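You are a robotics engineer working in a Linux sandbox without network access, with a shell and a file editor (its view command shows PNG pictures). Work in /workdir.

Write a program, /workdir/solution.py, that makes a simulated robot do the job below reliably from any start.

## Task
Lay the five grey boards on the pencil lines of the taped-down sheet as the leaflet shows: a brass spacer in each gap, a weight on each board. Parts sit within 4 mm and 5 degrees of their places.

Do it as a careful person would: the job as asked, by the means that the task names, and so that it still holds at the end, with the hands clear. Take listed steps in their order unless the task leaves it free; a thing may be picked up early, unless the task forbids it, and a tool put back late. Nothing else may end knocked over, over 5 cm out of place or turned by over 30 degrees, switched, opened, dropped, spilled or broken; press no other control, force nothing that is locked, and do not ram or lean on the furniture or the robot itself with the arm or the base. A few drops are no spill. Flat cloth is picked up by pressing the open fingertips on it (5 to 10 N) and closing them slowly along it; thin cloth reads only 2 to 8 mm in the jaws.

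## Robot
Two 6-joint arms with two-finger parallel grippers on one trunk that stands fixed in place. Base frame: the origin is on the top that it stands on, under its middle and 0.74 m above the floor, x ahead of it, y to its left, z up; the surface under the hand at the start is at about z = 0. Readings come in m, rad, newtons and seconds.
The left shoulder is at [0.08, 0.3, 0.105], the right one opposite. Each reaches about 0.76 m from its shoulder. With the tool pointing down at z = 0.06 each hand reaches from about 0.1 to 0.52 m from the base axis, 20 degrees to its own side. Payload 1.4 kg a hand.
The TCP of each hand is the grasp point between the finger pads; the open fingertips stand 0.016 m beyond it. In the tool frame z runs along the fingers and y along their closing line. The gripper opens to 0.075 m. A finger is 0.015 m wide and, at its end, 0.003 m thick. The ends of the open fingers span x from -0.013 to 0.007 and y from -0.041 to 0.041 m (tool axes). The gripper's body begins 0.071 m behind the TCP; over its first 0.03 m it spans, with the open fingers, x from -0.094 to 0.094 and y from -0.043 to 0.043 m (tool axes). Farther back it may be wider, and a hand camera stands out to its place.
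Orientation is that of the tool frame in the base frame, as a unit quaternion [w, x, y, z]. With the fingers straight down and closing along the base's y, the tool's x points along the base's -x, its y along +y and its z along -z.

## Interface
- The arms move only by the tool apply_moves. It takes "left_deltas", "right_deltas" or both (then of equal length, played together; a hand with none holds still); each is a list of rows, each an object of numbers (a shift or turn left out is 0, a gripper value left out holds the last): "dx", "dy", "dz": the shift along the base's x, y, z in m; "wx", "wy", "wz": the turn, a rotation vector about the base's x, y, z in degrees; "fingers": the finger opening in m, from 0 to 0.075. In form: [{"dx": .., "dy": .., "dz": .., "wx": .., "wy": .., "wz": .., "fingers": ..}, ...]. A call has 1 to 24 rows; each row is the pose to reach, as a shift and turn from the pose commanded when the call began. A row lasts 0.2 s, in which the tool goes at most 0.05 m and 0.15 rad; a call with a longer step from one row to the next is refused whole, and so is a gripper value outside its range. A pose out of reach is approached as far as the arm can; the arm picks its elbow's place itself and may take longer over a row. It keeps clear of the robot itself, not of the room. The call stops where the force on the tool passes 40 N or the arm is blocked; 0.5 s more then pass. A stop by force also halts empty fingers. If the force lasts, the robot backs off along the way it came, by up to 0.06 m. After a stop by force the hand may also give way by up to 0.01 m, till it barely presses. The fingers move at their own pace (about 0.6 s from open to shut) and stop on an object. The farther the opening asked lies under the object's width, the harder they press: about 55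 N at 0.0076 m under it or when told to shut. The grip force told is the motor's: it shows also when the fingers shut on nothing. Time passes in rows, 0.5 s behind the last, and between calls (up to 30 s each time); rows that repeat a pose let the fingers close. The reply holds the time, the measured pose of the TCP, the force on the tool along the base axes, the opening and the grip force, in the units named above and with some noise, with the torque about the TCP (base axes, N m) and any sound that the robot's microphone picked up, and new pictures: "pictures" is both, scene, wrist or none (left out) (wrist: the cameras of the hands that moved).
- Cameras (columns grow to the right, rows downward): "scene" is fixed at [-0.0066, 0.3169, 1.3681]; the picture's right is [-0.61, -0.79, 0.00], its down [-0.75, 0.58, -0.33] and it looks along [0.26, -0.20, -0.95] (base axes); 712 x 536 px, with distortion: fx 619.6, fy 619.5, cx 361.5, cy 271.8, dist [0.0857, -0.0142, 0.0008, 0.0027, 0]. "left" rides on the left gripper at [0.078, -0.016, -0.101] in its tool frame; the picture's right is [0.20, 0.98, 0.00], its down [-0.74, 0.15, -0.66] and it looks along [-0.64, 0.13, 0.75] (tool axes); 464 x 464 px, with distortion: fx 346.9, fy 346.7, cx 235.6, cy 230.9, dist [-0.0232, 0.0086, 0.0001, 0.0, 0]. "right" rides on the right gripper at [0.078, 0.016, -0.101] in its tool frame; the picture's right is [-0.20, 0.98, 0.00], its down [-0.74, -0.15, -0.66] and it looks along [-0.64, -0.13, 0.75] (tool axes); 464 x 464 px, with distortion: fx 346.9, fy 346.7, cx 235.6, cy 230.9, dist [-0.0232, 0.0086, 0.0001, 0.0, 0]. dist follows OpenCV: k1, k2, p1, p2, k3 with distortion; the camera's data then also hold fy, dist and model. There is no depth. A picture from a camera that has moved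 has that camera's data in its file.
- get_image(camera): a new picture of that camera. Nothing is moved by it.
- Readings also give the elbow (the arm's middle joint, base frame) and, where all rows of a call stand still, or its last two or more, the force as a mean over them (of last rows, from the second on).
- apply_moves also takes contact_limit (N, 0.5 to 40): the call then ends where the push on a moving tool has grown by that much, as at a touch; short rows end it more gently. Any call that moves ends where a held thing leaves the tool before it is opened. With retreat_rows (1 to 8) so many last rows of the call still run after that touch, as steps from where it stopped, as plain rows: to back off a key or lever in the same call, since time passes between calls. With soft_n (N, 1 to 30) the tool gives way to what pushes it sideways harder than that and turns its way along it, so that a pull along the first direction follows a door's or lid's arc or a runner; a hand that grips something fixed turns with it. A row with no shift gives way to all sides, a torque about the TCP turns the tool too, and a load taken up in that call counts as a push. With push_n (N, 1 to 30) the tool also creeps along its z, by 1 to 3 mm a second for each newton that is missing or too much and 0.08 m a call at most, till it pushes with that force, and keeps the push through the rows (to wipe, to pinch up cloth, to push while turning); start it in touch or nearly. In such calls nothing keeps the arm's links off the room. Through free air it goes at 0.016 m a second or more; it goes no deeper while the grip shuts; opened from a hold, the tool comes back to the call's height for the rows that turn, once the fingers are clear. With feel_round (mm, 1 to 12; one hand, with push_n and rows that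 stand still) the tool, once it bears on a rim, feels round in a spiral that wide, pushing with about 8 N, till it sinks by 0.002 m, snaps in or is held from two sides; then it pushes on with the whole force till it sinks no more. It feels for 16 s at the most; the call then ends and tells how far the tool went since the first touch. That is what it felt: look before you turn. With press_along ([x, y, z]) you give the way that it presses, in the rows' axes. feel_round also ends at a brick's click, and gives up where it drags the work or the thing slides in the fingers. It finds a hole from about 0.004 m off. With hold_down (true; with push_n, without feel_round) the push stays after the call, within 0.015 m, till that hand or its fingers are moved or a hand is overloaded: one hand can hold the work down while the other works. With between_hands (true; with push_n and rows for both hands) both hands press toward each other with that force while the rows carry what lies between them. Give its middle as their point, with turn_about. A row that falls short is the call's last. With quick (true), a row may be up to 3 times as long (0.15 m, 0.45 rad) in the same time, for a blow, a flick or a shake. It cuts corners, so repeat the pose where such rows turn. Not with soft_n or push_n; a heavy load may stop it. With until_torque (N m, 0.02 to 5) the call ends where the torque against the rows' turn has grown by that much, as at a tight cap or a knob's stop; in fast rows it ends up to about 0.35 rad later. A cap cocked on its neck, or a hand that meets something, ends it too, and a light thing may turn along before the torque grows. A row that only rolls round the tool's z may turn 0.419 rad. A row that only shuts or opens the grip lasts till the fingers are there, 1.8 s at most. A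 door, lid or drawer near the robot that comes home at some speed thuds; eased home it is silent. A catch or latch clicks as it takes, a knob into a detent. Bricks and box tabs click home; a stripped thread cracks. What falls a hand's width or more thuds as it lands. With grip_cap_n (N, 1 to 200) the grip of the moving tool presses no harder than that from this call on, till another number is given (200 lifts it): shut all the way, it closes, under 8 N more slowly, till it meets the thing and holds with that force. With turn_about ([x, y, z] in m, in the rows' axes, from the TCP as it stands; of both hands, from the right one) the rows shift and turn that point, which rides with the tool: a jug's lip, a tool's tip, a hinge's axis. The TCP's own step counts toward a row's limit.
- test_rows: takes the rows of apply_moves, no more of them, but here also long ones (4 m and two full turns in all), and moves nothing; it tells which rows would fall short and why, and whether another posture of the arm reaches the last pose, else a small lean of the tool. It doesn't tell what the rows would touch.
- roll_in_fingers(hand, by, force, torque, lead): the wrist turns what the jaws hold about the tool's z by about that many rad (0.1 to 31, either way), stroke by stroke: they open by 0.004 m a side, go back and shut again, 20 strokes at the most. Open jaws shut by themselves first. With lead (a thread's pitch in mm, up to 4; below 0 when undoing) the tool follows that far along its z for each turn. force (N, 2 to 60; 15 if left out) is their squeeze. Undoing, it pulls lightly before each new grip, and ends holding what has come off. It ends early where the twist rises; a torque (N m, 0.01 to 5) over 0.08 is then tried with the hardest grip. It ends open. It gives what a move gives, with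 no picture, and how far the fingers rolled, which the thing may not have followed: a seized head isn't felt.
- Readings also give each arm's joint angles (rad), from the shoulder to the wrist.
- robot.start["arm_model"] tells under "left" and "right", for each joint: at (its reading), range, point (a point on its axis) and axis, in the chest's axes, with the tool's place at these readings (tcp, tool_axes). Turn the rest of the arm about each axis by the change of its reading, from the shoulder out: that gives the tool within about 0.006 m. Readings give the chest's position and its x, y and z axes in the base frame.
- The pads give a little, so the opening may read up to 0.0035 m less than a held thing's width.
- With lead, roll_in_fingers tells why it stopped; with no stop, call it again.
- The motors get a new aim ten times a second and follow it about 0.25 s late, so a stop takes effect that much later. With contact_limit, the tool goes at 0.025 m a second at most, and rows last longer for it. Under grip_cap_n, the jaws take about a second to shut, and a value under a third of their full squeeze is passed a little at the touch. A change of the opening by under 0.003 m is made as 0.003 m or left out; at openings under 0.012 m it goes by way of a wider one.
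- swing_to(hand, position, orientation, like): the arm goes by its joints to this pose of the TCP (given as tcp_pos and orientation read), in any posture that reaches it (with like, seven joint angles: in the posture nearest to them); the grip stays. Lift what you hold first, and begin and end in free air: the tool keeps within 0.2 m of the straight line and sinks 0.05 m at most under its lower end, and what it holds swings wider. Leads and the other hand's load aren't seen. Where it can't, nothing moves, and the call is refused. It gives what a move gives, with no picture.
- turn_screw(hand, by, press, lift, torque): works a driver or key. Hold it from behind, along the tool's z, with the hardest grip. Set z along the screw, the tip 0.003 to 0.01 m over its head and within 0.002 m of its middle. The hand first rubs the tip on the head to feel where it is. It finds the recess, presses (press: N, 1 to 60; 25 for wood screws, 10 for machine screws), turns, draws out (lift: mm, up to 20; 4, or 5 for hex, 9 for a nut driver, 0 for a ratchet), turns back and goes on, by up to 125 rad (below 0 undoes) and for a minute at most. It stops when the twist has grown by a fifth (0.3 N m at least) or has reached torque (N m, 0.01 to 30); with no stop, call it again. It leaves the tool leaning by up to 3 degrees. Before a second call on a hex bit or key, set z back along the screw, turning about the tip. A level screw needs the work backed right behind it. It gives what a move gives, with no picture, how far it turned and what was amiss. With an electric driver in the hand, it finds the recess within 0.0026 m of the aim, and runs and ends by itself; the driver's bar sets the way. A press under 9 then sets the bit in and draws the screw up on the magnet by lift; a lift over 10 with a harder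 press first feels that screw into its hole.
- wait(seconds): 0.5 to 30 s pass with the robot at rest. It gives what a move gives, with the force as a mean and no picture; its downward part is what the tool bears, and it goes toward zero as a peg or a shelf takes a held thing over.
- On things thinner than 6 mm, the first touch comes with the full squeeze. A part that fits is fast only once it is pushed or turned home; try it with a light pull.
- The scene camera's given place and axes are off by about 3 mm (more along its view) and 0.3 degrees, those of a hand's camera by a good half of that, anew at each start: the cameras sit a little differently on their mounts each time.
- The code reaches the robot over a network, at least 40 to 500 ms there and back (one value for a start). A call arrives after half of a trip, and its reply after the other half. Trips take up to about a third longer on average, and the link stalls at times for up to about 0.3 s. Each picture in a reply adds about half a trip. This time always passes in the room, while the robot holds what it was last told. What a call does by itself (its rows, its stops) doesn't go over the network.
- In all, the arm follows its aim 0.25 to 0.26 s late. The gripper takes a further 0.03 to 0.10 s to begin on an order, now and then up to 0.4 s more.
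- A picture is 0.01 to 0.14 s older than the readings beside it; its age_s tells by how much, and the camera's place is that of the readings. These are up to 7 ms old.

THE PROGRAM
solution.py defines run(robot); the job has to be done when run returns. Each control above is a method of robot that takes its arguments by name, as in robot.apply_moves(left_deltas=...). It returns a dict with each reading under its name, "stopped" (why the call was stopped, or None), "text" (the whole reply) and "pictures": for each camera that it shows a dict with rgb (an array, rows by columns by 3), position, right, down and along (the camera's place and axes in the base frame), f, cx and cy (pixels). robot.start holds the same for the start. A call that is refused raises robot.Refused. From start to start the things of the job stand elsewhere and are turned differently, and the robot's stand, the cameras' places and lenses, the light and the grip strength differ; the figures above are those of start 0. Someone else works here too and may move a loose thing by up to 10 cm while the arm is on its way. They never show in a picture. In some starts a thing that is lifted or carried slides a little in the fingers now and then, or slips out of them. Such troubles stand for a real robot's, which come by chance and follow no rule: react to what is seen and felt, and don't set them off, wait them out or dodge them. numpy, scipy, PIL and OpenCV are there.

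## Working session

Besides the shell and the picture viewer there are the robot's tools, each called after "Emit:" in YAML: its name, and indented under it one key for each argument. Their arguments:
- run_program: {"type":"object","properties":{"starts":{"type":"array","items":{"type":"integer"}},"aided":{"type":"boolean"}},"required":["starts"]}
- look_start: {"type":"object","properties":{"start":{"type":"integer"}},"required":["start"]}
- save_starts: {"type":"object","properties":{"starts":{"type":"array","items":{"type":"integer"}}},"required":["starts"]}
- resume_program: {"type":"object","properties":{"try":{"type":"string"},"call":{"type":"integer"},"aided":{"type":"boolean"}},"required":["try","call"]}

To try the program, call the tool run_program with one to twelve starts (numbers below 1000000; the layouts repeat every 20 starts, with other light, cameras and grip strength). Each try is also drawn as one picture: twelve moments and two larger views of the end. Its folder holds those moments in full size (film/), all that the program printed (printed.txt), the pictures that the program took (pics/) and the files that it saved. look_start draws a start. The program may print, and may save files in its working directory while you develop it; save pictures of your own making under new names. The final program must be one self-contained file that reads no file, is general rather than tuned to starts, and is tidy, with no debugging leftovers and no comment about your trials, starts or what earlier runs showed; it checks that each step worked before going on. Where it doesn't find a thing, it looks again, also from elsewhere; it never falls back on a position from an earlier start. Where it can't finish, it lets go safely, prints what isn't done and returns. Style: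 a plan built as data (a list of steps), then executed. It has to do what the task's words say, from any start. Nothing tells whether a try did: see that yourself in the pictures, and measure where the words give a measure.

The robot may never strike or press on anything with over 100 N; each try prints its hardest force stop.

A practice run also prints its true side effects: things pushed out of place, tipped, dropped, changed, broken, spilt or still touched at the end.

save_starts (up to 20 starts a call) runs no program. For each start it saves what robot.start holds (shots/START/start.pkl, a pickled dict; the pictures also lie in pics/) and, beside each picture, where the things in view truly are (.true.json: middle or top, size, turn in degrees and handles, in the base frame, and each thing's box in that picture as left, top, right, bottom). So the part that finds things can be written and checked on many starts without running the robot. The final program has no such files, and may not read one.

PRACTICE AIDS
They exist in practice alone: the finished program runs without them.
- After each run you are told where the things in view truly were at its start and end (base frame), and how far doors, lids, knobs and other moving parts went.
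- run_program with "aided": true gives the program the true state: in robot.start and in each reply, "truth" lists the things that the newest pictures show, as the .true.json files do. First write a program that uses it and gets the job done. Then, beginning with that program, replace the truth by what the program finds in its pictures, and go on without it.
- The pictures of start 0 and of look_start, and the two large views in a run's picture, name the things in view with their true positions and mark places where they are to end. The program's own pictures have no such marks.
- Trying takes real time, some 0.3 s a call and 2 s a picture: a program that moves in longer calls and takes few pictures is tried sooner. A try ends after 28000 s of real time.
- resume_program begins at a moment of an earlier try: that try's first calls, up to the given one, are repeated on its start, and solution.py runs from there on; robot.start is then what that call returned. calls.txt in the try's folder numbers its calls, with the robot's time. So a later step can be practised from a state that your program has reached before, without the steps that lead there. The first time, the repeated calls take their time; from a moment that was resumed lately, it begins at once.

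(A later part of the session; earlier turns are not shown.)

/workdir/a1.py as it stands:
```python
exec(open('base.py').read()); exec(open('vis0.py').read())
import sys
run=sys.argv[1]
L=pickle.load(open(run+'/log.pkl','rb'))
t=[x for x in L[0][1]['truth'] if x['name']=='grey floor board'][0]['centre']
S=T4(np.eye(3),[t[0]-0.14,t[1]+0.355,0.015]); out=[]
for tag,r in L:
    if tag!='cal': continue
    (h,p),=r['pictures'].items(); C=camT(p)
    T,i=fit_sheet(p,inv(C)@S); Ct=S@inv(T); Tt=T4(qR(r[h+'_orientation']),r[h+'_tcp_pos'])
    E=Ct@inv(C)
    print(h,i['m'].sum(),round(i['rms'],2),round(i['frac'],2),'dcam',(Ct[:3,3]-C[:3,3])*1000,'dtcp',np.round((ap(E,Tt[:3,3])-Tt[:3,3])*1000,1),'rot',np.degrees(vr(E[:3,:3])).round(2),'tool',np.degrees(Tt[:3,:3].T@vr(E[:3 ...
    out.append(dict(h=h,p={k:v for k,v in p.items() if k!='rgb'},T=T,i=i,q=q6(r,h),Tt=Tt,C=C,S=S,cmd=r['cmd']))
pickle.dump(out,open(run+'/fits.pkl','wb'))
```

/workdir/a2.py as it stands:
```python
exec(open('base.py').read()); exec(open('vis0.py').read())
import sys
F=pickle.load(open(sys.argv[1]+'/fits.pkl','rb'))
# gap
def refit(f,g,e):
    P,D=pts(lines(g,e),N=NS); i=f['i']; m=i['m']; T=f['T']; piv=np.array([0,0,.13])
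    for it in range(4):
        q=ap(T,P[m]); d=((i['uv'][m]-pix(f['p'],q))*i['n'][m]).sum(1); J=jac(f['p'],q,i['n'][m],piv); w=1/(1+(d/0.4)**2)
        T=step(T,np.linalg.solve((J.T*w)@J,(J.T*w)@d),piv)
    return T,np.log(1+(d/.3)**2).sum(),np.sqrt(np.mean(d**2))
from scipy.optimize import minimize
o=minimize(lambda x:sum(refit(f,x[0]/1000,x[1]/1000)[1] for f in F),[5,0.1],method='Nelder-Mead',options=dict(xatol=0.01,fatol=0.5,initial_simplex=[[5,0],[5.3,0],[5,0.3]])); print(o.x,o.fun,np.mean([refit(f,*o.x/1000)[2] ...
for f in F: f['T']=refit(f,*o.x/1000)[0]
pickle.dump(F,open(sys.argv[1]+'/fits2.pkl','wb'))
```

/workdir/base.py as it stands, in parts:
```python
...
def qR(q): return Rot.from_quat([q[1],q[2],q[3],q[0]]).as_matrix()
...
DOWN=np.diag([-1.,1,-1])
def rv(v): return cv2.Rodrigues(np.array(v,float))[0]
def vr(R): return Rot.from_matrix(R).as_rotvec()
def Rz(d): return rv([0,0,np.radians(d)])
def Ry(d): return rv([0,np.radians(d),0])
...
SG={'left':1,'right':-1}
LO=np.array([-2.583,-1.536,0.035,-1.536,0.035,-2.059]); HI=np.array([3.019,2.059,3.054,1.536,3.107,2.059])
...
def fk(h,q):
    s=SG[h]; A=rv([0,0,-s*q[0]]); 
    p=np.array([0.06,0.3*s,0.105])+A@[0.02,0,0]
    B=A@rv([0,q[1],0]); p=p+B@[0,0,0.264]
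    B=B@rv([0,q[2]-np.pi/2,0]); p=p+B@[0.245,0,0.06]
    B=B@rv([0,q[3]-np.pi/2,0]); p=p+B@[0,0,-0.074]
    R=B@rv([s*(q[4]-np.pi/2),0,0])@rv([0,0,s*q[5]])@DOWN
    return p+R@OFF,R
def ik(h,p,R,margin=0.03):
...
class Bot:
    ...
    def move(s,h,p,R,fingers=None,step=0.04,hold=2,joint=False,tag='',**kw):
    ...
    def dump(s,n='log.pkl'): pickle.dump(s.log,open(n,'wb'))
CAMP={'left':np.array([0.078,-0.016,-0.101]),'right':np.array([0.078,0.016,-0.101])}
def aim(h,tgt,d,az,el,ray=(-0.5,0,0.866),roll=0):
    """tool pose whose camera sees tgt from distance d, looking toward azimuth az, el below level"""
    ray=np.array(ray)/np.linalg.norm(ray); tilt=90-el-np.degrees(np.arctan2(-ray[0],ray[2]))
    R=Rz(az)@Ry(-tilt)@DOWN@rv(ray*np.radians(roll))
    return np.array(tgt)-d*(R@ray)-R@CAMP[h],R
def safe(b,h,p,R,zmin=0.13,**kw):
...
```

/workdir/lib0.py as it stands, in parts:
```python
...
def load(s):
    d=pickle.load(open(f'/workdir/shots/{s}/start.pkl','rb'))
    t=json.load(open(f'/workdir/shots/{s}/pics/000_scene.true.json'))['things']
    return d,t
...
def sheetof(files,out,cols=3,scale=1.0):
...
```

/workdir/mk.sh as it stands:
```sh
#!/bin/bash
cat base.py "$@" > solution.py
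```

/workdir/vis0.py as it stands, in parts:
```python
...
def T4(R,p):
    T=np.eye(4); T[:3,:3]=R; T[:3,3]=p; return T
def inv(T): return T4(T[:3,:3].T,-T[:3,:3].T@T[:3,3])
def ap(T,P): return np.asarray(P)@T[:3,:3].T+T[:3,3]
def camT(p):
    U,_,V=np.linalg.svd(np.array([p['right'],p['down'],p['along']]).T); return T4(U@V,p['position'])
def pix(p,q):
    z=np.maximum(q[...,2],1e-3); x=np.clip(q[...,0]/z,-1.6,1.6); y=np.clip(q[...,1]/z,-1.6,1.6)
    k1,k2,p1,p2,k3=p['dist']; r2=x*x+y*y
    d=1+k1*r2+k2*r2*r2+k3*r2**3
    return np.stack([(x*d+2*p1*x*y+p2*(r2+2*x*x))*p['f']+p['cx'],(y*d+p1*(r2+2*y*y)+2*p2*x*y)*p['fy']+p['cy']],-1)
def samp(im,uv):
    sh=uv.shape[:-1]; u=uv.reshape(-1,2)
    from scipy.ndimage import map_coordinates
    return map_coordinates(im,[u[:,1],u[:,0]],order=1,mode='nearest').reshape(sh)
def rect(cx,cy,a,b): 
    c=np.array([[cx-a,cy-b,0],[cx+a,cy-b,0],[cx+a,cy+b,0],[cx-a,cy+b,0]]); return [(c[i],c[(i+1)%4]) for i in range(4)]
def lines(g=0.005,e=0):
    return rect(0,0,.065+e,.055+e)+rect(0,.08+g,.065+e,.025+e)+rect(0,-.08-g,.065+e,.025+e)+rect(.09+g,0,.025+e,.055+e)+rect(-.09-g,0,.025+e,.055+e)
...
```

View /workdir/v/s.png

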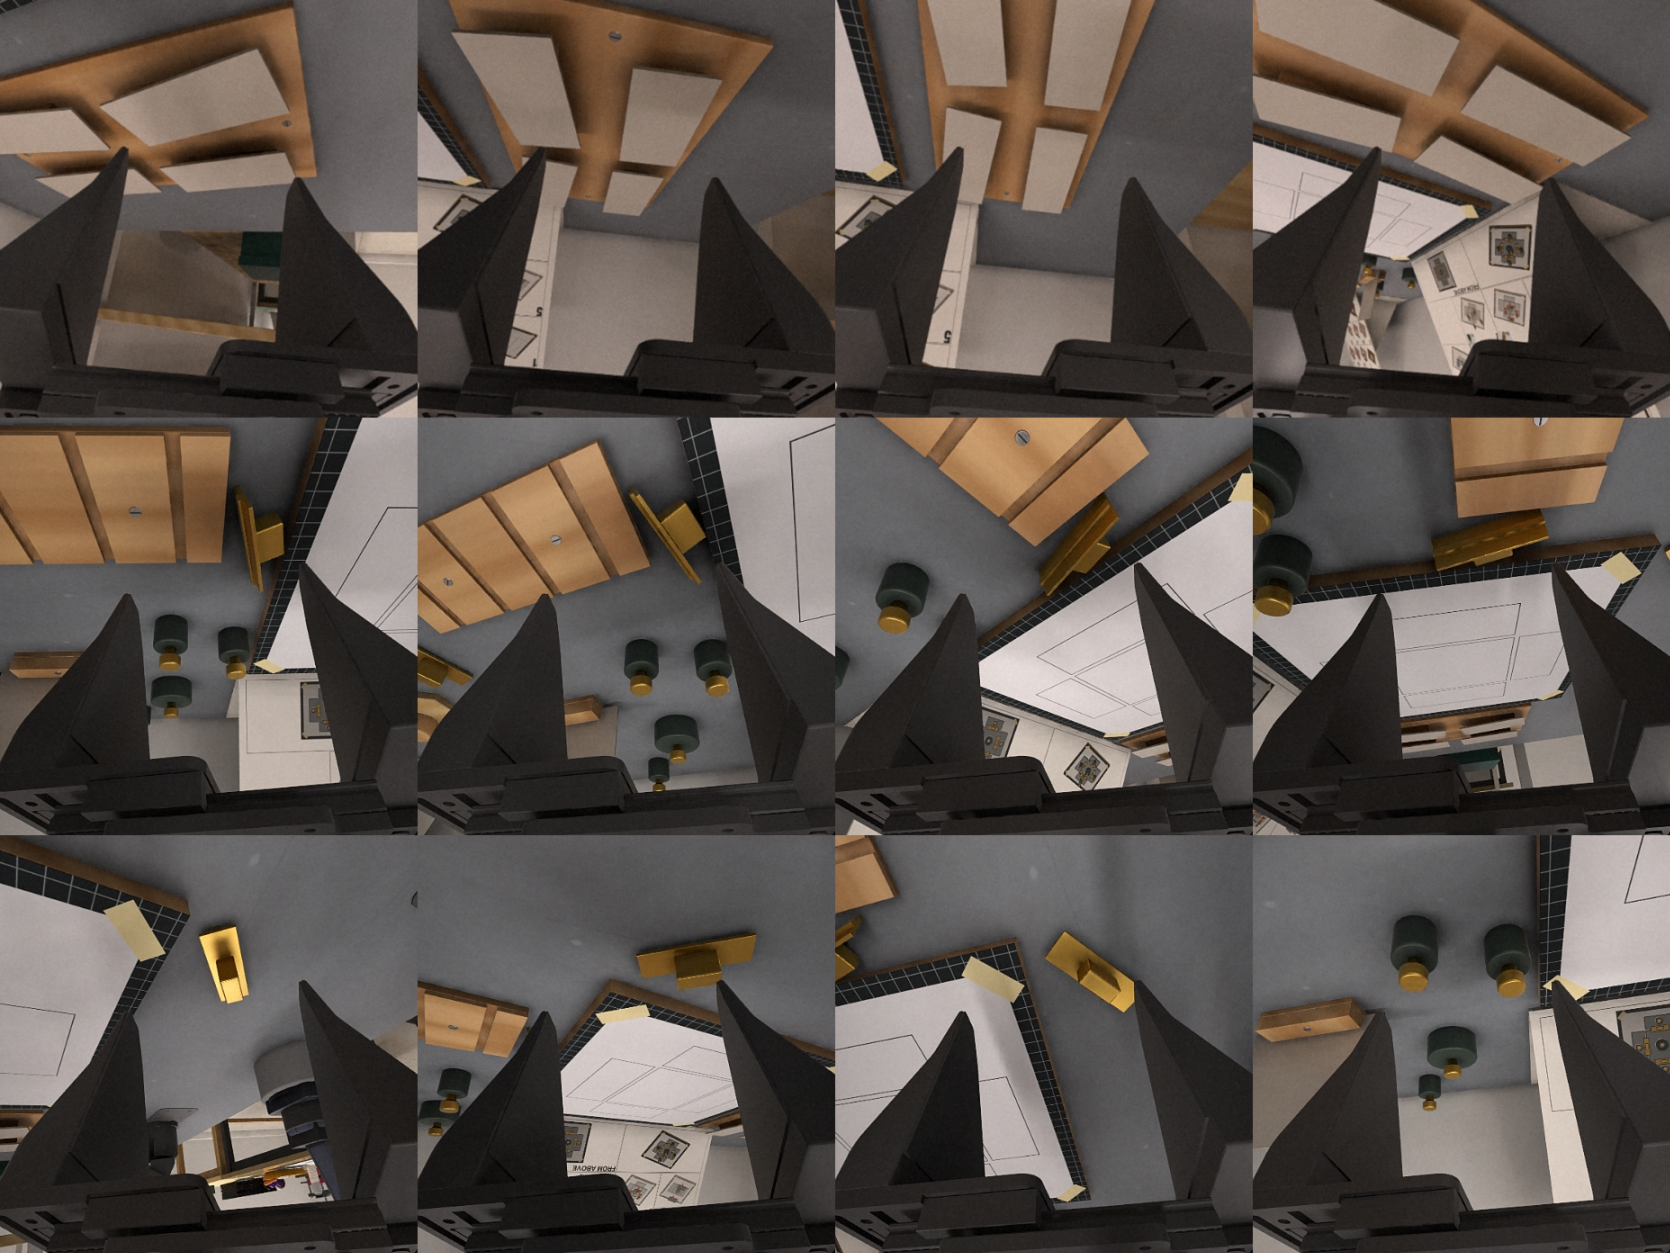

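View /workdir/v/s2.png

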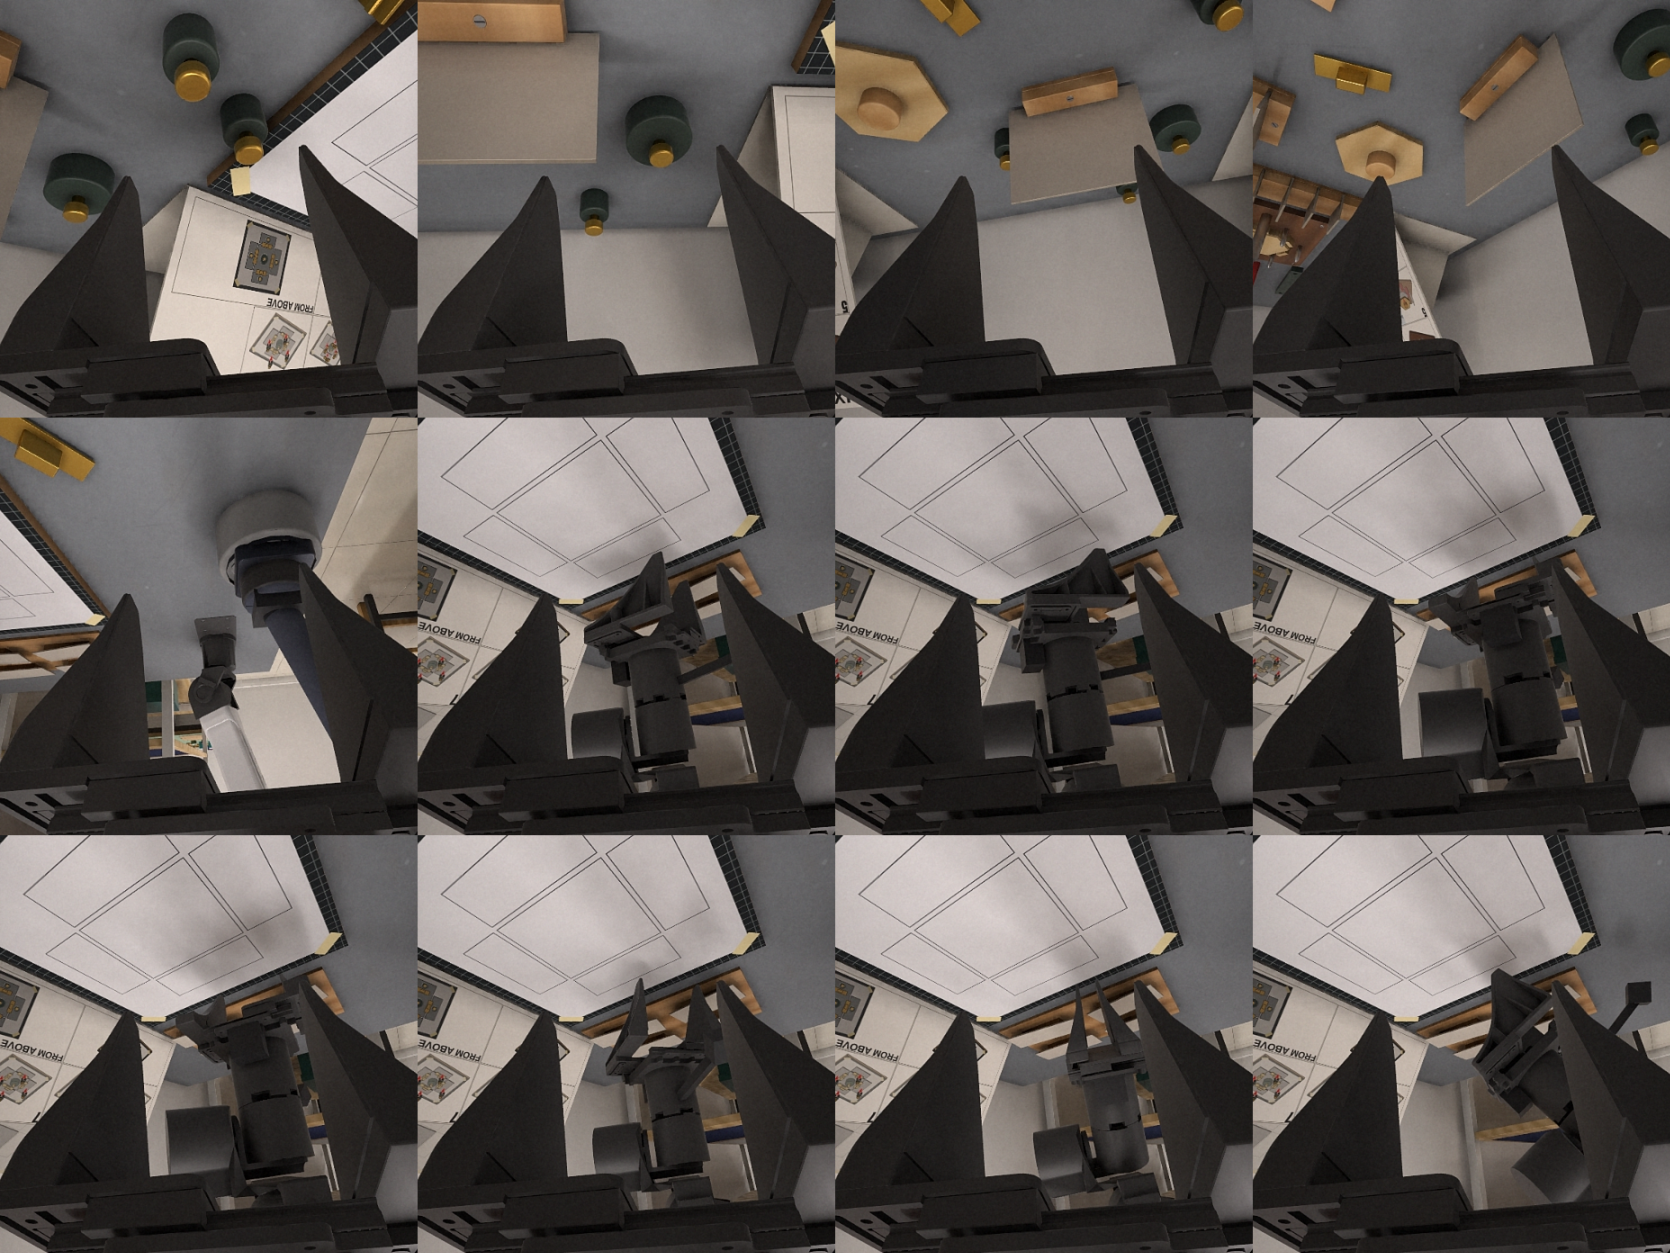

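```bash
cd /workdir; sed -i 's/def lines(g=0.005,e=0)/def lines(g=0.006,e=0.00025)/' vis0.py; sed -i 's/t\[0\]-0.14,t\[1\]+0.355,0.015/t[0]-0.147,t[1]+0.362,0.0135/' a1.py; python3 a1.py runs/005_start10 | cut -c1-30 | tr '\n' ';'; python3 a2.py runs/005_start10; python3 a3.py runs/005_start10 | grep -A4 -E "^\((0, 0, 0|1, 1, 1)"
cat > cal0.py <<'E'
exec(open('base.py').read()); exec(open('vis0.py').read())
def calibrate(run):
    F=pickle.load(open(run+'/fits.pkl','rb'))
    def rd(h,r):
        C=camT(r['pictures'][h]); Tt=T4(qR(r[h+'_orientation']),r[h+'_tcp_pos']); return C,Tt,ik(h,Tt[:3,3],Tt[:3,:3],-.1)
    def model(x,h,C,Tt,q):
        v=x[4:].reshape(2,-1)[int(h=='right')]; p,R=fk(h,q+v[:6]); return T4(R,p)@T4(rv(v[6:9]),v[9:12])@inv(Tt)@C,T4(R,p)
    sig=np.r_[[0.05,0.05,0.02,0.02],np.tile(np.r_[[0.01,0.01,0.01,0.04,0.04,0.06],[0.003]*3,[0.0015]*3],2)]
    for f in F: f['q']=ik(f['h'],f['Tt'][:3,3],f['Tt'][:3,:3],-.1)
    def res(x):
        S=T4(rv([0,0,x[3]]),F[0]['S'][:3,3]+x[:3]); o=[]
        for f in F:
            E=inv(model(x,f['h'],f['C'],f['Tt'],f['q'])[0])@S@inv(f['T']); o.append(np.r_[ap(E,[0,0,0.15])*1000-[0,0,150],np.degrees(vr(E[:3,:3]))*4])
        return np.r_[np.ravel(o)/0.6,x/sig]
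    x=least_squares(res,np.zeros(len(sig)),x_scale=sig).x
    S=T4(rv([0,0,x[3]]),F[0]['S'][:3,3]+x[:3])
    L=pickle.load(open(run+'/log.pkl','rb')); V=[]
    for t,r in L:
        for h,p in r.get('pictures',{}).items():
            if h=='scene': continue
            C,Tt=model(x,h,*rd(h,r)); o='left' if h=='right' else 'right'
            v=x[4:].reshape(2,-1)[int(o=='right')]; po,Ro=fk(o,ik(o,np.array(r[o+'_tcp_pos']),qR(r[o+'_orientation']),-.1)+v[:6])
            V.append(dict(tag=t,h=h,p=p,C=C,tool=Tt,w=r[h+'_width'],other=T4(Ro,po),wo=r[o+'_width'],r=r))
    return S,V,x
def box(c,s):
    k=np.array([[i,j,l] for i in(-1,1) for j in(-1,1) for l in(-1,1)]); P=np.array(c)+k*np.array(s)/2
    return [(P[a],P[b]) for a in range(8) for b in range(a) if np.abs(k[a]-k[b]).sum()==2]
def circ(r,z,n=24):
    a=np.linspace(0,2*np.pi,n+1); P=np.stack([r*np.cos(a),r*np.sin(a),0*a+z],-1); return list(zip(P[:-1],P[1:]))
def crop(v,T,segs,half=60,z=4,ctr=(0,0,0),gain=1.5,col=(255,0,0)):
    M=inv(v['C'])@T; c=pix(v['p'],ap(M,ctr)); x0,y0=(c-half).round()
    A=np.array([[z,0,(-x0+.5)*z-.5],[0,z,(-y0+.5)*z-.5]]); im=cv2.warpAffine(v['p']['rgb'],A,(2*half*z,2*half*z),flags=cv2.INTER_CUBIC)
    im=(255*(im/255.)**(1/gain)).astype(np.uint8)
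    for a,b in segs:
        u=pix(v['p'],ap(M,np.array([a,b])))@A[:,:2].T+A[:,2]; cv2.line(im,tuple((u[0]*16).astype(int)),tuple((u[1]*16).astype(int)),col,1,cv2.LINE_AA,4)
    return im
E
cat > a5.py <<'E'
exec(open('cal0.py').read()); from lib0 import sheetof
S,V,x=calibrate('runs/005_start10'); pickle.dump((S,V,x),open('v/c10.pkl','wb')); print(S[:3,3],np.degrees(x[3]))
sp=box([0,0,0.001],[0.005,0.07,0.002])+box([0,0,0.003],[0.022,0.07,0.002])+box([0,0,0.0135],[0.012,0.026,0.019])
ims=[crop(v,T4(Rz(42),[0.169,-0.114,0]),sp,half=70,ctr=(0,0,0.01)) for v in V if v['tag']=='flat']
ims+=[crop(v,T4(Rz(42),[0.336,-0.166,0]),[],half=70,ctr=(0,0,0.01),gain=2) for v in V if v['tag']=='side'][:3]
sheetof(ims,'v/s.png',3)
E
python3 a5.py
```

```text
left 521 0.09 1.0 dcam [-11.21;left 503 0.08 1.0 dcam [-10.58;left 433 0.09 0.89 dcam [-8.88;left 486 0.11 1.0 dcam [-9.957;left 534 0.08 0.92 dcam [-10.6;left 353 0.12 1.0 dcam [-11.70;left 461 0.08 1.0 dcam [-11.18;left 447 0.08 0.86 dcam [-9.13;right 418 0.12 1.0 dcam [-2.74;right 472 0.07 1.0 dcam [ 2.46;right 384 0.08 1.0 dcam [  3.9;right 478 0.11 1.0 dcam [-0.35;right 522 0.08 0.99 dcam [ 1.5;right 491 0.1 1.0 dcam [-3.341;right 436 0.11 1.0 dcam [ 1.02;right 463 0.08 1.0 dcam [ 2.80;[5.921  0.2639] 389.5035155567836 0.07319046228833535
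(0, 0, 0) rms mm [0.542  0.4509 0.4884 0.1133 0.1004 0.1216] sheet [0.3704 0.0016 0.0071] -1.618514847026359
  off [ 2.42 -0.02  0.82 -1.57  2.28  0.05] flex [-0.  0.  0. -0.  0. -0.] bl [-0.  0. -0.  0.  0.  0.] 
      cam [-0.01 -0.1   0.  ] [-0.1231 -0.4114  1.1835] dir [ 0. -0. -0. -0. -0.  0.]
  off [-1.64  0.48  1.26  2.52  1.52  1.14] flex [ 0.  0.  0. -0. -0.  0.] bl [ 0. -0.  0.  0. -0.  0.] 
      cam [-0.03 -0.02  0.  ] [1.1447 0.7077 1.6305] dir [0. 0. 0. 0. 0. 0.]
--
(1, 1, 1) rms mm [0.3101 0.3796 0.323  0.0815 0.0505 0.0613] sheet [0.3696 0.0017 0.0125] -1.747055973183086
  off [ 2.46 -0.31 -0.15 -1.05  2.23 -0.03] flex [-0.    0.03  0.01  0.11 -0.41 -0.01] bl [-0.   -0.01 -0.01  0.52  0.05 -0.14] 
      cam [-0.02 -0.1   0.  ] [-0.1481 -0.1912  0.4905] dir [-0.08 -0.02  0.    0.01 -0.09 -0.04]
  off [-1.44 -0.09 -1.71  3.58  1.64  1.53] flex [ 0.    0.06  0.39  0.23 -0.37  0.05] bl [ 0.   -0.   -0.07 -0.03  0.08  0.27] 
      cam [-0.07 -0.07  0.  ] [0.9724 0.787  0.7979] dir [-0.12  0.06  0.03 -0.02 -0.06  0.02]
[0.3705 0.0022 0.0094] -1.5658849958733667
```

View /workdir/v/s.png

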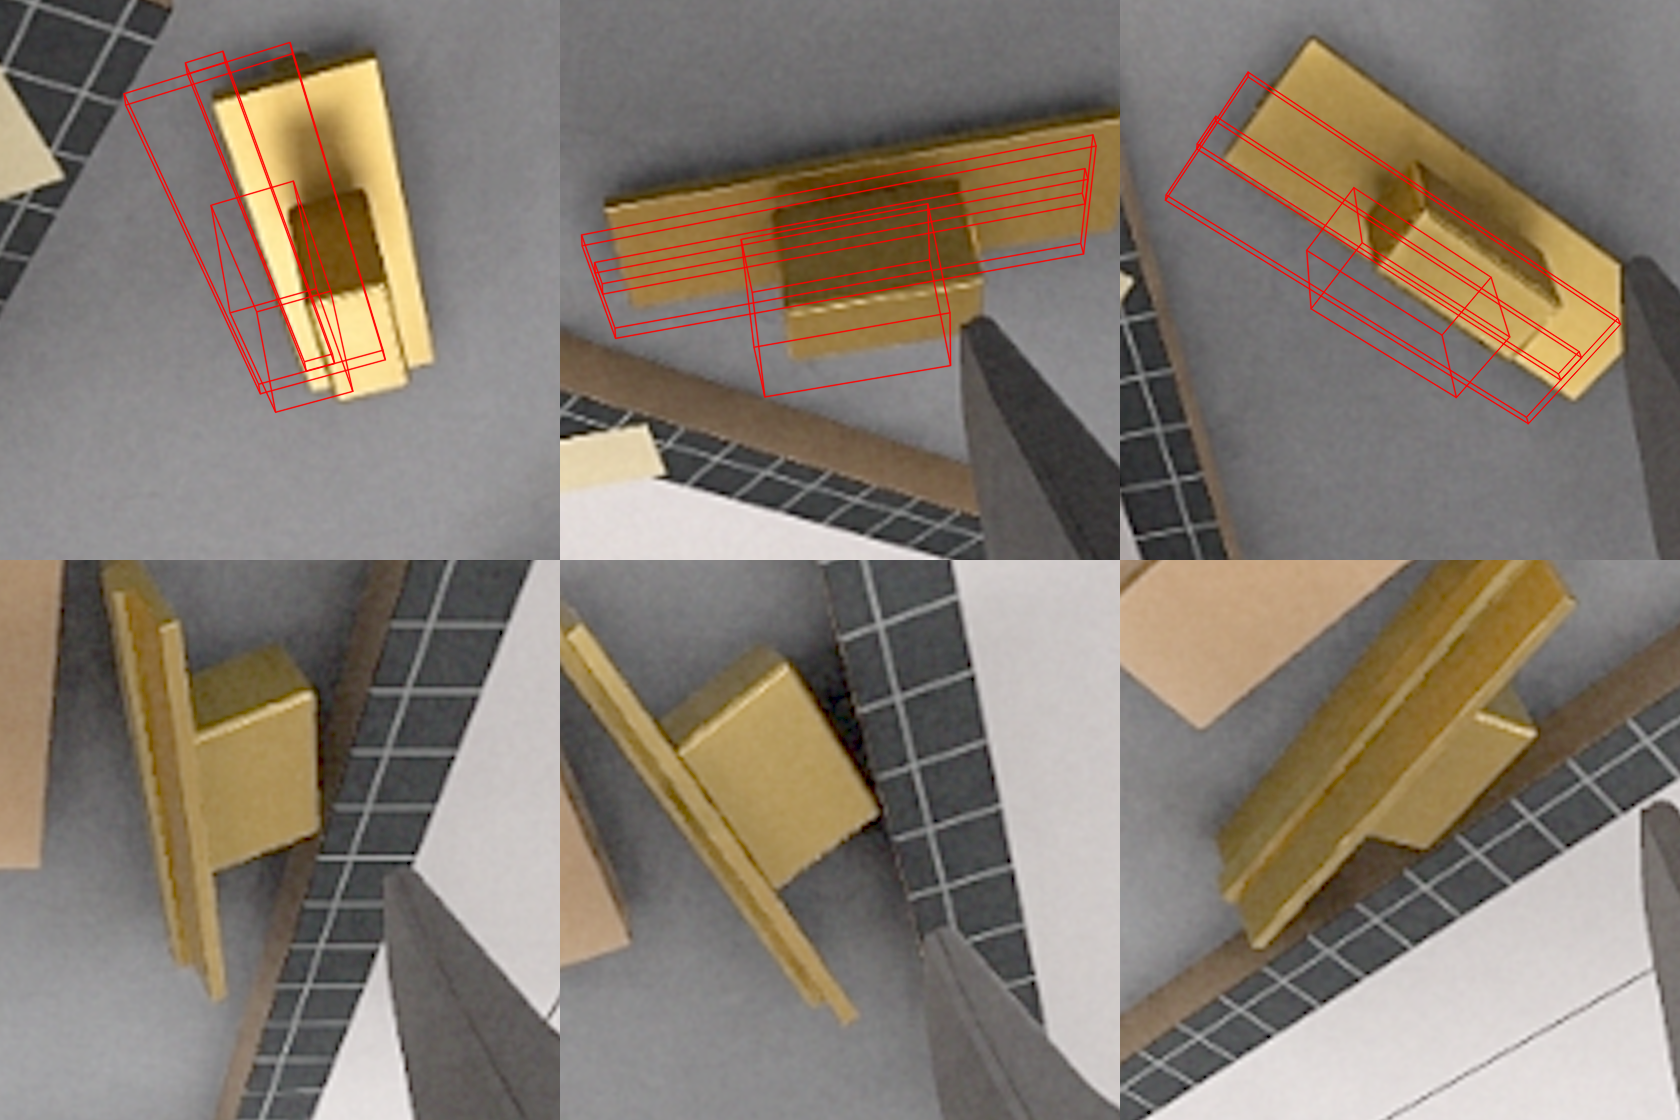

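```bash
cd /workdir; cat > a6.py <<'E'
exec(open('cal0.py').read()); from lib0 import sheetof,load
import lib0
# sheet pose from the scene camera, all starts
def fit(p,c):
    g=np.log(p['rgb'].astype(np.float32).mean(2)+5); Ci=inv(camT(p))
    out=[]
    for half,sgn in ((0.145,1),):
      P,D=pts(rect(0,0,half,half),0.004); N=np.cross(D,[0,0,1]); x=np.r_[c,0,0]
      k=np.abs(P[:,:2]).min(1)<0.11; P=P[k];N=N[k]
      for rng_ in (0.012,0.006,0.004):
        T=T4(rv([0,0,x[2]]),[x[0],x[1],0.0135]); o=np.arange(-rng_,rng_,0.0003)+x[3]
        pr=samp(g,pix(p,ap(Ci@T,P[:,None]+o[None,:,None]*N[:,None]))); pr=np.exp(pr); gr=-np.gradient(pr,axis=1); w=np.maximum(gr-0.4*gr.max(1,keepdims=True),0)
        d=(w*o).sum(1)/(w.sum(1)+1e-9)-x[3]; m=(pr[:,0]>2*pr[:,-1])
        J=np.c_[N[:,:2],np.cross(P,N)[:,2],np.ones(len(P))]; ww=m*1.
        for i in range(5):
            dx=np.linalg.solve((J.T*ww)@J+1e-9*np.eye(4),(J.T*ww)@d); ww=m/(1+((d-J@dx)/0.0007)**2)
        x+=dx
      return x,m.mean()
for s in range(20):
    d,t=load(s); f=[x for x in t if x['name']=='grey floor board'][0]['centre']; c=np.array([round(f[0]/.05)*.05-0.13,f[1]+0.355])
    x,m=fit(d['pictures']['scene'],c); print(s,f,'sheet',x[:2],'rel',((x[:2]-f[:2])*1000).round(1),'yaw %.2f'%np.degrees(x[2]),'half %.1f'%(145+x[3]*1000),round(m,2))
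S,V,x=pickle.load(open('v/c10.pkl','rb'))
ims=[]
for v in V:
    if v['tag'] in('small','large','floor','rack'):
        segs=[]
        for th in v['r']['truth']:
            if 'weight' in th['name']: segs+=[(a+th['centre'],b+th['centre']) for a,b in circ(0.008,0.022)]
            if 'wall' in th['name']: segs+=[(Rz(th['yaw'])@a+th['centre'],Rz(th['yaw'])@b+th['centre']) for a,b in box([0,0,0],th['size'])]
            if 'floor' in th['name']: segs+=box(th['centre'],[0.002,0.13,0.11])
        ims.append(crop(v,np.eye(4),segs,half=232,z=1,ctr=ap(v['C'],[0,0,1])))
sheetof(ims[1:],'v/s.png',4,0.9)
E
python3 a6.py
```

```text
0 [0.515, -0.3, 0.061] sheet [0.3745 0.0582] rel [-140.5  358.2] yaw -0.19 half 145.2 1.0
1 [0.515, -0.2, 0.061] sheet [0.3753 0.1519] rel [-139.7  351.9] yaw -0.14 half 145.0 0.7
2 [0.515, -0.2, 0.061] sheet [0.3778 0.1679] rel [-137.2  367.9] yaw 0.03 half 144.6 0.73
3 [0.515, -0.2, 0.061] sheet [0.3743 0.1578] rel [-140.7  357.8] yaw -0.08 half 144.8 0.56
4 [0.465, -0.35, 0.061] sheet [0.3237 0.009 ] rel [-141.3  359. ] yaw 0.04 half 144.8 0.83
5 [0.515, -0.1, 0.061] sheet [0.3735 0.255 ] rel [-141.5  355. ] yaw -0.17 half 144.4 0.5
6 [0.365, -0.2, 0.061] sheet [0.2218 0.1639] rel [-143.2  363.9] yaw -0.05 half 144.8 0.98
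7 [0.465, -0.15, 0.061] sheet [0.3195 0.2139] rel [-145.5  363.9] yaw 0.25 half 145.8 1.0
8 [0.515, -0.3, 0.061] sheet [0.3749 0.0457] rel [-140.1  345.7] yaw 0.17 half 145.5 0.49
9 [0.515, -0.3, 0.061] sheet [0.3738 0.0555] rel [-141.2  355.5] yaw -0.11 half 144.9 1.0
10 [0.515, -0.35, 0.061] sheet [0.3761 0.0025] rel [-138.9  352.5] yaw 0.07 half 144.9 1.0
11 [0.515, -0.1, 0.061] sheet [0.3709 0.2591] rel [-144.1  359.1] yaw 0.16 half 144.6 0.29
12 [0.515, -0.3, 0.061] sheet [0.3632 0.0468] rel [-151.8  346.8] yaw -0.17 half 143.6 0.59
13 [0.515, -0.1, 0.061] sheet [0.3782 0.2563] rel [-136.8  356.3] yaw 0.02 half 144.0 1.0
14 [0.515, -0.2, 0.061] sheet [0.371  0.1652] rel [-144.   365.2] yaw 0.12 half 143.5 0.7
15 [0.515, -0.3, 0.061] sheet [0.3666 0.0563] rel [-148.4  356.3] yaw 0.22 half 144.0 1.0
16 [0.418, -0.25, 0.061] sheet [0.2693 0.1078] rel [-148.7  357.8] yaw -0.23 half 143.5 1.0
17 [0.415, -0.15, 0.061] sheet [0.2699 0.2063] rel [-145.1  356.3] yaw -0.05 half 145.2 0.81
18 [0.465, -0.3, 0.061] sheet [0.3284 0.0625] rel [-136.6  362.5] yaw -0.11 half 145.5 1.0
19 [0.515, -0.1, 0.061] sheet [0.3755 0.2575] rel [-139.5  357.5] yaw -0.07 half 144.7 1.0
```

View /workdir/v/s.png

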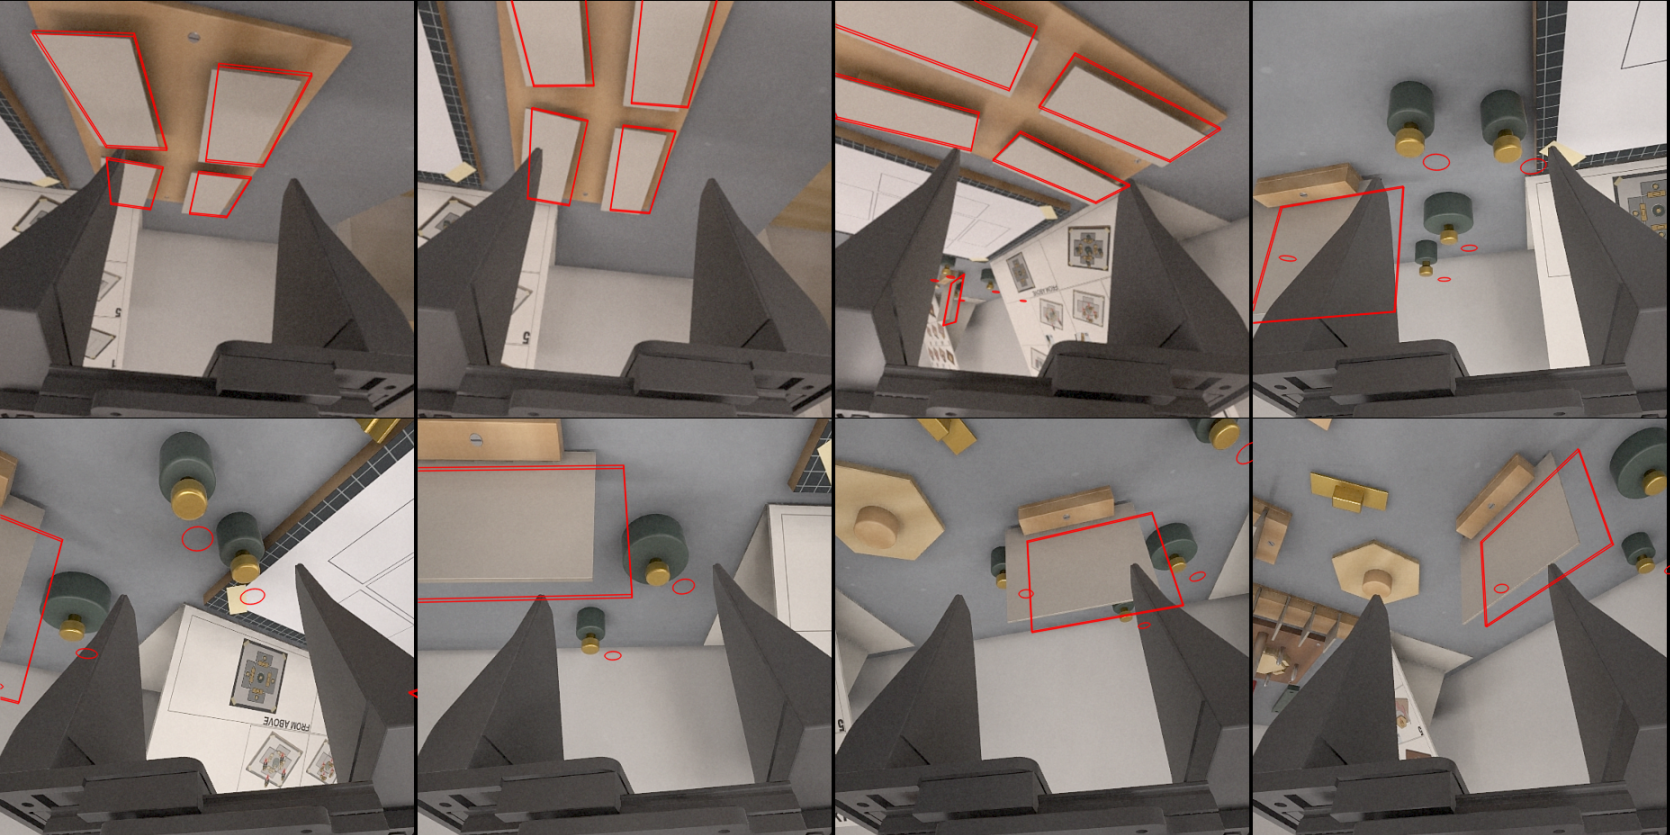

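```bash
cd /workdir; cat > a7.py <<'E'
exec(open('cal0.py').read()); from lib0 import sheetof
for run,c in (('runs/005_start10',[0.372,0.008,0.0135]),('runs/004_start0',[0.372,0.058,0.0135])):
  F0=pickle.load(open(run+'/fits2.pkl','rb')); S=T4(np.eye(3),c)
  for h in SG:
    F=[f for f in F0 if f['h']==h]
    for f in F: f['q']=ik(f['h'],f['Tt'][:3,3],f['Tt'][:3,:3],-.1)
    for name,sb in (('nobase',[1e-6,1e-6,1e-2,1e-6,1e-6]),('base',[0.05,0.05,0.01,1e-6,1e-6]),('base+tilt',[0.05,0.05,0.01,0.02,0.02])):
        sig=np.r_[[0.05]*6,[0.003]*3,[0.002]*3,sb]
        def res(v):
            o=[]
            for f in F:
                p,R=fk(h,f['q']+v[:6]); B=np.array([0.06,0.3*SG[h],0]); Q=rv([v[15],v[16],0])
                C=T4(Q@R,Q@(p-B)+B+v[12:15])@T4(rv(v[6:9]),v[9:12])@inv(f['Tt'])@f['C']
                E=inv(C)@S@inv(f['T']); o.append(np.r_[ap(E,[0,0,0.15])*1000-[0,0,150],np.degrees(vr(E[:3,:3]))*4])
            return np.array(o)
        o=least_squares(lambda x:np.r_[res(x).ravel()/0.5,x/sig],np.zeros(len(sig)),x_scale=sig); v=o.x; sd=np.sqrt(np.diag(np.linalg.inv(o.jac.T@o.jac)))
        print(run[-7:],h,name,'rms %.2f'%np.sqrt((res(v)**2).mean()),'off',np.degrees(v[:6]).round(2),'cam',(v[9:12]*1000).round(1),'base',(v[12:15]*1000).round(1),'+-',(sd[12:15]*1000).round(1),np.degrees(v[15:]).round(2))
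F=pickle.load(open('runs/005_start10/fits2.pkl','rb')); L=[r for t,r in pickle.load(open('runs/005_start10/log.pkl','rb')) if t=='cal']
ims=[]
for k in (0,3,9,12):
    f=F[k]; v=dict(C=inv(f['T']),p=L[k]['pictures'][f['h']]); sg=[(a+(b-a)*i/8,a+(b-a)*(i+1)/8) for a,b in rect(0,0,.145,.145)+rect(0,0,.16,.16) for i in range(8)]
    sg=[s for s in sg if ap(f['T'],s[0])[2]>0.08 and ap(f['T'],s[1])[2]>0.08]
    ims.append(crop(v,np.eye(4),sg,half=232,z=1,ctr=ap(v['C'],[0,0,1])))
sheetof(ims,'v/s.png',4,0.9)
E
python3 a7.py
```

```text
start10 left nobase rms 0.70 off [ 1.9  -0.63  0.19 -0.35  2.59  1.08] cam [-0.4 -0.3 -2. ] base [-0.  -0.  -2.2] +- [0.  0.  2.8] [ 0. -0.]
start10 left base rms 0.37 off [ 0.64 -0.17  0.47 -1.07  2.25 -0.1 ] cam [ 0.  -0.3  0. ] base [-6.6 -3.8  3.1] +- [0.9 1.  3.1] [ 0. -0.]
start10 left base+tilt rms 0.35 off [ 0.69 -0.38  0.42 -1.03  2.07  0.01] cam [ 0.  -0.3  0. ] base [-6.1 -2.5  3. ] +- [1.2 1.3 3.1] [0.31 0.04]
start10 right nobase rms 1.14 off [-1.24  1.44  0.04  2.67  1.41  0.04] cam [0.2 0.1 3.9] base [0.  0.  8.4] +- [0.  0.  1.8] [0. 0.]
start10 right base rms 0.55 off [-0.08  0.46  1.31  2.48  1.54  1.09] cam [1.1 0.8 1.5] base [10.  -1.8  6.4] +- [0.7 0.7 2. ] [-0. -0.]
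start10 right base+tilt rms 0.36 off [0.19 0.14 1.32 2.72 0.9  1.52] cam [1.1 0.4 1.1] base [14.  -4.6  4.9] +- [1.1 0.9 2. ] [-0.61 -0.47]
_start0 left nobase rms 1.14 off [-0.37  1.03 -0.81  2.05  0.22 -0.47] cam [-1.8  0.   3.9] base [ 0.  -0.   3.2] +- [0.  0.  1.2] [0. 0.]
_start0 left base rms 0.56 off [-0.2  -0.25  0.37  2.28  0.23 -0.31] cam [-1.4 -0.4 -0.4] base [ 7.  -3.9 -2.3] +- [0.4 0.5 1.3] [ 0. -0.]
_start0 left base+tilt rms 0.55 off [-0.16 -0.43  0.37  2.29  0.1  -0.23] cam [-1.4 -0.3 -0.3] base [ 7.3 -3.  -2.2] +- [0.6 0.6 1.3] [0.24 0.04]
_start0 right nobase rms 0.63 off [ 0.34  0.45  0.32  0.89  1.13 -5.65] cam [-0.5  2.3 -0.1] base [0.  0.  2.7] +- [0.  0.  1.2] [-0. -0.]
_start0 right base rms 0.55 off [ 0.14  0.01  0.55  1.15  1.08 -5.84] cam [-0.1  2.  -1.8] base [ 0.6  3.3 -0.4] +- [0.6 0.6 1.5] [-0. -0.]
_start0 right base+tilt rms 0.44 off [ 0.27  0.06  0.55  0.93  0.5  -5.47] cam [ 0.   1.9 -1.6] base [ 2.7 -0.2  1.1] +- [0.8 0.8 1.5] [-0.59 -0.45]
```

View /workdir/v/s.png

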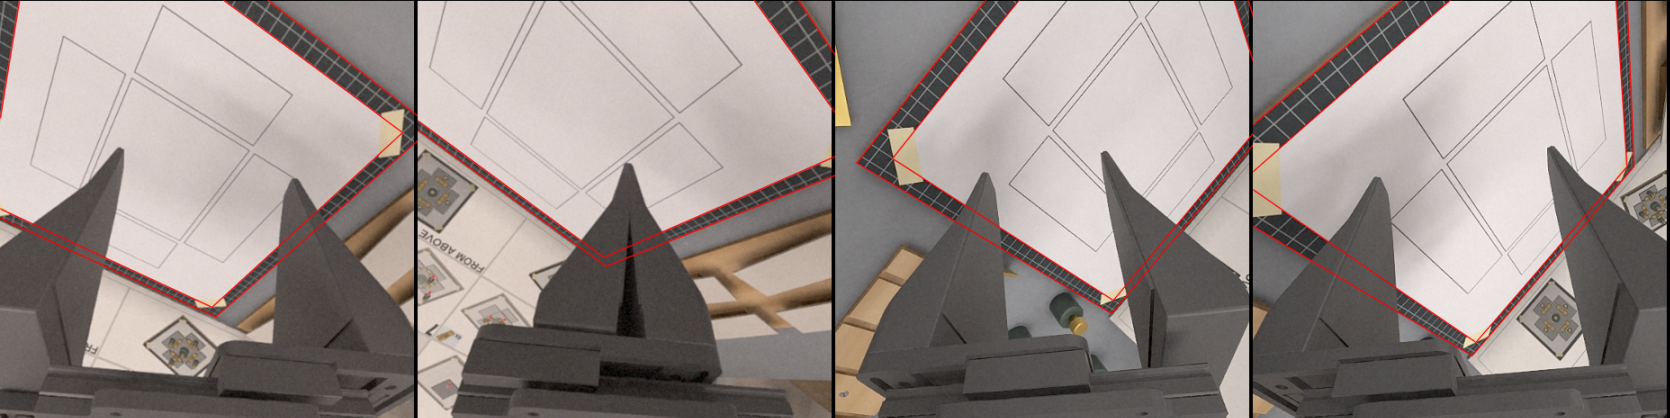

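```bash
cd /workdir; cat > e4.py <<'E'
def run(robot):
    b=Bot(robot,quiet=True)
    t=[x for x in robot.start['truth'] if x['name']=='grey floor board'][0]['centre']
    c=np.array([t[0]-0.143,t[1]+0.358,0.0135])
    rng=np.random.default_rng(int(1000*c[1]))
    home=lambda h:b.move(h,[0.16,0.48*SG[h],0.2],Rz(60*SG[h])@Ry(-15)@DOWN,joint=True)
    for h in SG:
        p,R=b.cmd[h]; a=np.degrees(np.arctan2(p[1]-0.3*SG[h],p[0]-0.06)); b.move(h,p+[0,0,0.08],Rz(a)@Ry(-15)@Rz(-a)@R); home(h)
    def clear(h,q):
        p,R=fk(h,q)
        P=p+np.array([[0,0,0.016],[0.1,0,-0.1],[-0.1,0.04,-0.07],[-0.1,-0.04,-0.07],[-0.044,0,-0.2]])@R.T
        over=(np.abs(P[:,:2]-c[:2])<0.17).all(1)
        return (P[:,2]>np.where(over,0.05,0.15)).all() and not ((P[:,0]>c[0]+0.12+0.4*P[:,2])&(P[:,1]>c[1]-0.27)).any() and (P[:,0]<c[0]+0.33).all() and (np.hypot(P[:,0],P[:,1])>0.15).all() and (P[:,1]*SG[h]>-0.3).all() and (np.abs(P[:,1])<0.62).all() and not ((P[:,1]<c[1]-0.6)&(P[:,0]>c[0]+0.1)).any()
    for h in SG:
        n=0; far=0
        for it in range(400000):
            q=rng.uniform(LO+0.1,HI-0.1); q[0]=rng.uniform(-0.7,1.8); q[4]=rng.uniform(0.8,2.35)
            p,R=fk(h,q)
            if R[2,2]>-0.45 or p[2]>0.32 or p[2]<0.05: continue
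            v=R.T@(c-p)-CAMP[h]; d=np.linalg.norm(v)
            if v@[-0.42,0,0.907]/d<0.97 or d>0.5 or d<0.17 or -(R@v)[2]/d<0.45: continue
            if d>0.35 and n%2: continue
            q0=ik(h,*b.cmd[h],-.1)
            if ik(h,p,R) is None or np.abs(ik(h,p,R)-q).max()>1e-3 or not all(clear(h,q0+(q-q0)*u) for u in np.linspace(0.1,1,14)): continue
            b.move(h,p,R,joint=True,pictures='wrist',tag='cal',fingers=[0.075,0.05,0.025,0.0][n%4],hold=3); n+=1
            if n==30: break
        print(h,n)
        safe(b,h,[c[0]-0.05,c[1],0.2],Rz(-40*SG[h])@Ry(-35)@DOWN,zmin=0.2)
        if h=='left': safe(b,h,*aim(h,[c[0]+0.22,c[1]-0.07,0.045],0.18,-10,42,ray=(-0.3,0,0.95)),zmin=0.05,pictures='wrist',tag='leaflet',fingers=0.075); b.move(h,[c[0]-0.05,c[1],0.2],Rz(-40*SG[h])@Ry(-35)@DOWN)
        home(h)
    if abs(c[1]-0.058)<0.01:
        safe(b,'right',*aim('right',c+[0,0.02,0.05],0.3,60,50,ray=(-0.35,0,0.93)),fingers=0.075,zmin=0.2)
        for R in (Rz(-40)@Ry(-55)@Rz(-90)@DOWN,Rz(-40)@Ry(-55)@Rz(90)@DOWN,Rz(-40)@Ry(-35)@DOWN,Rz(-60)@Ry(-40)@Rz(40)@DOWN,Rz(-60)@Ry(-30)@Rz(-40)@DOWN):
            safe(b,'left',c+[0.02,-0.01,0.075],R,zmin=0.06,fingers=0.04)
            b.move('right',*b.cmd['right'],pictures='wrist',tag='grip')
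    b.dump()
E
./mk.sh e4.py
```

```text
(no output)
```

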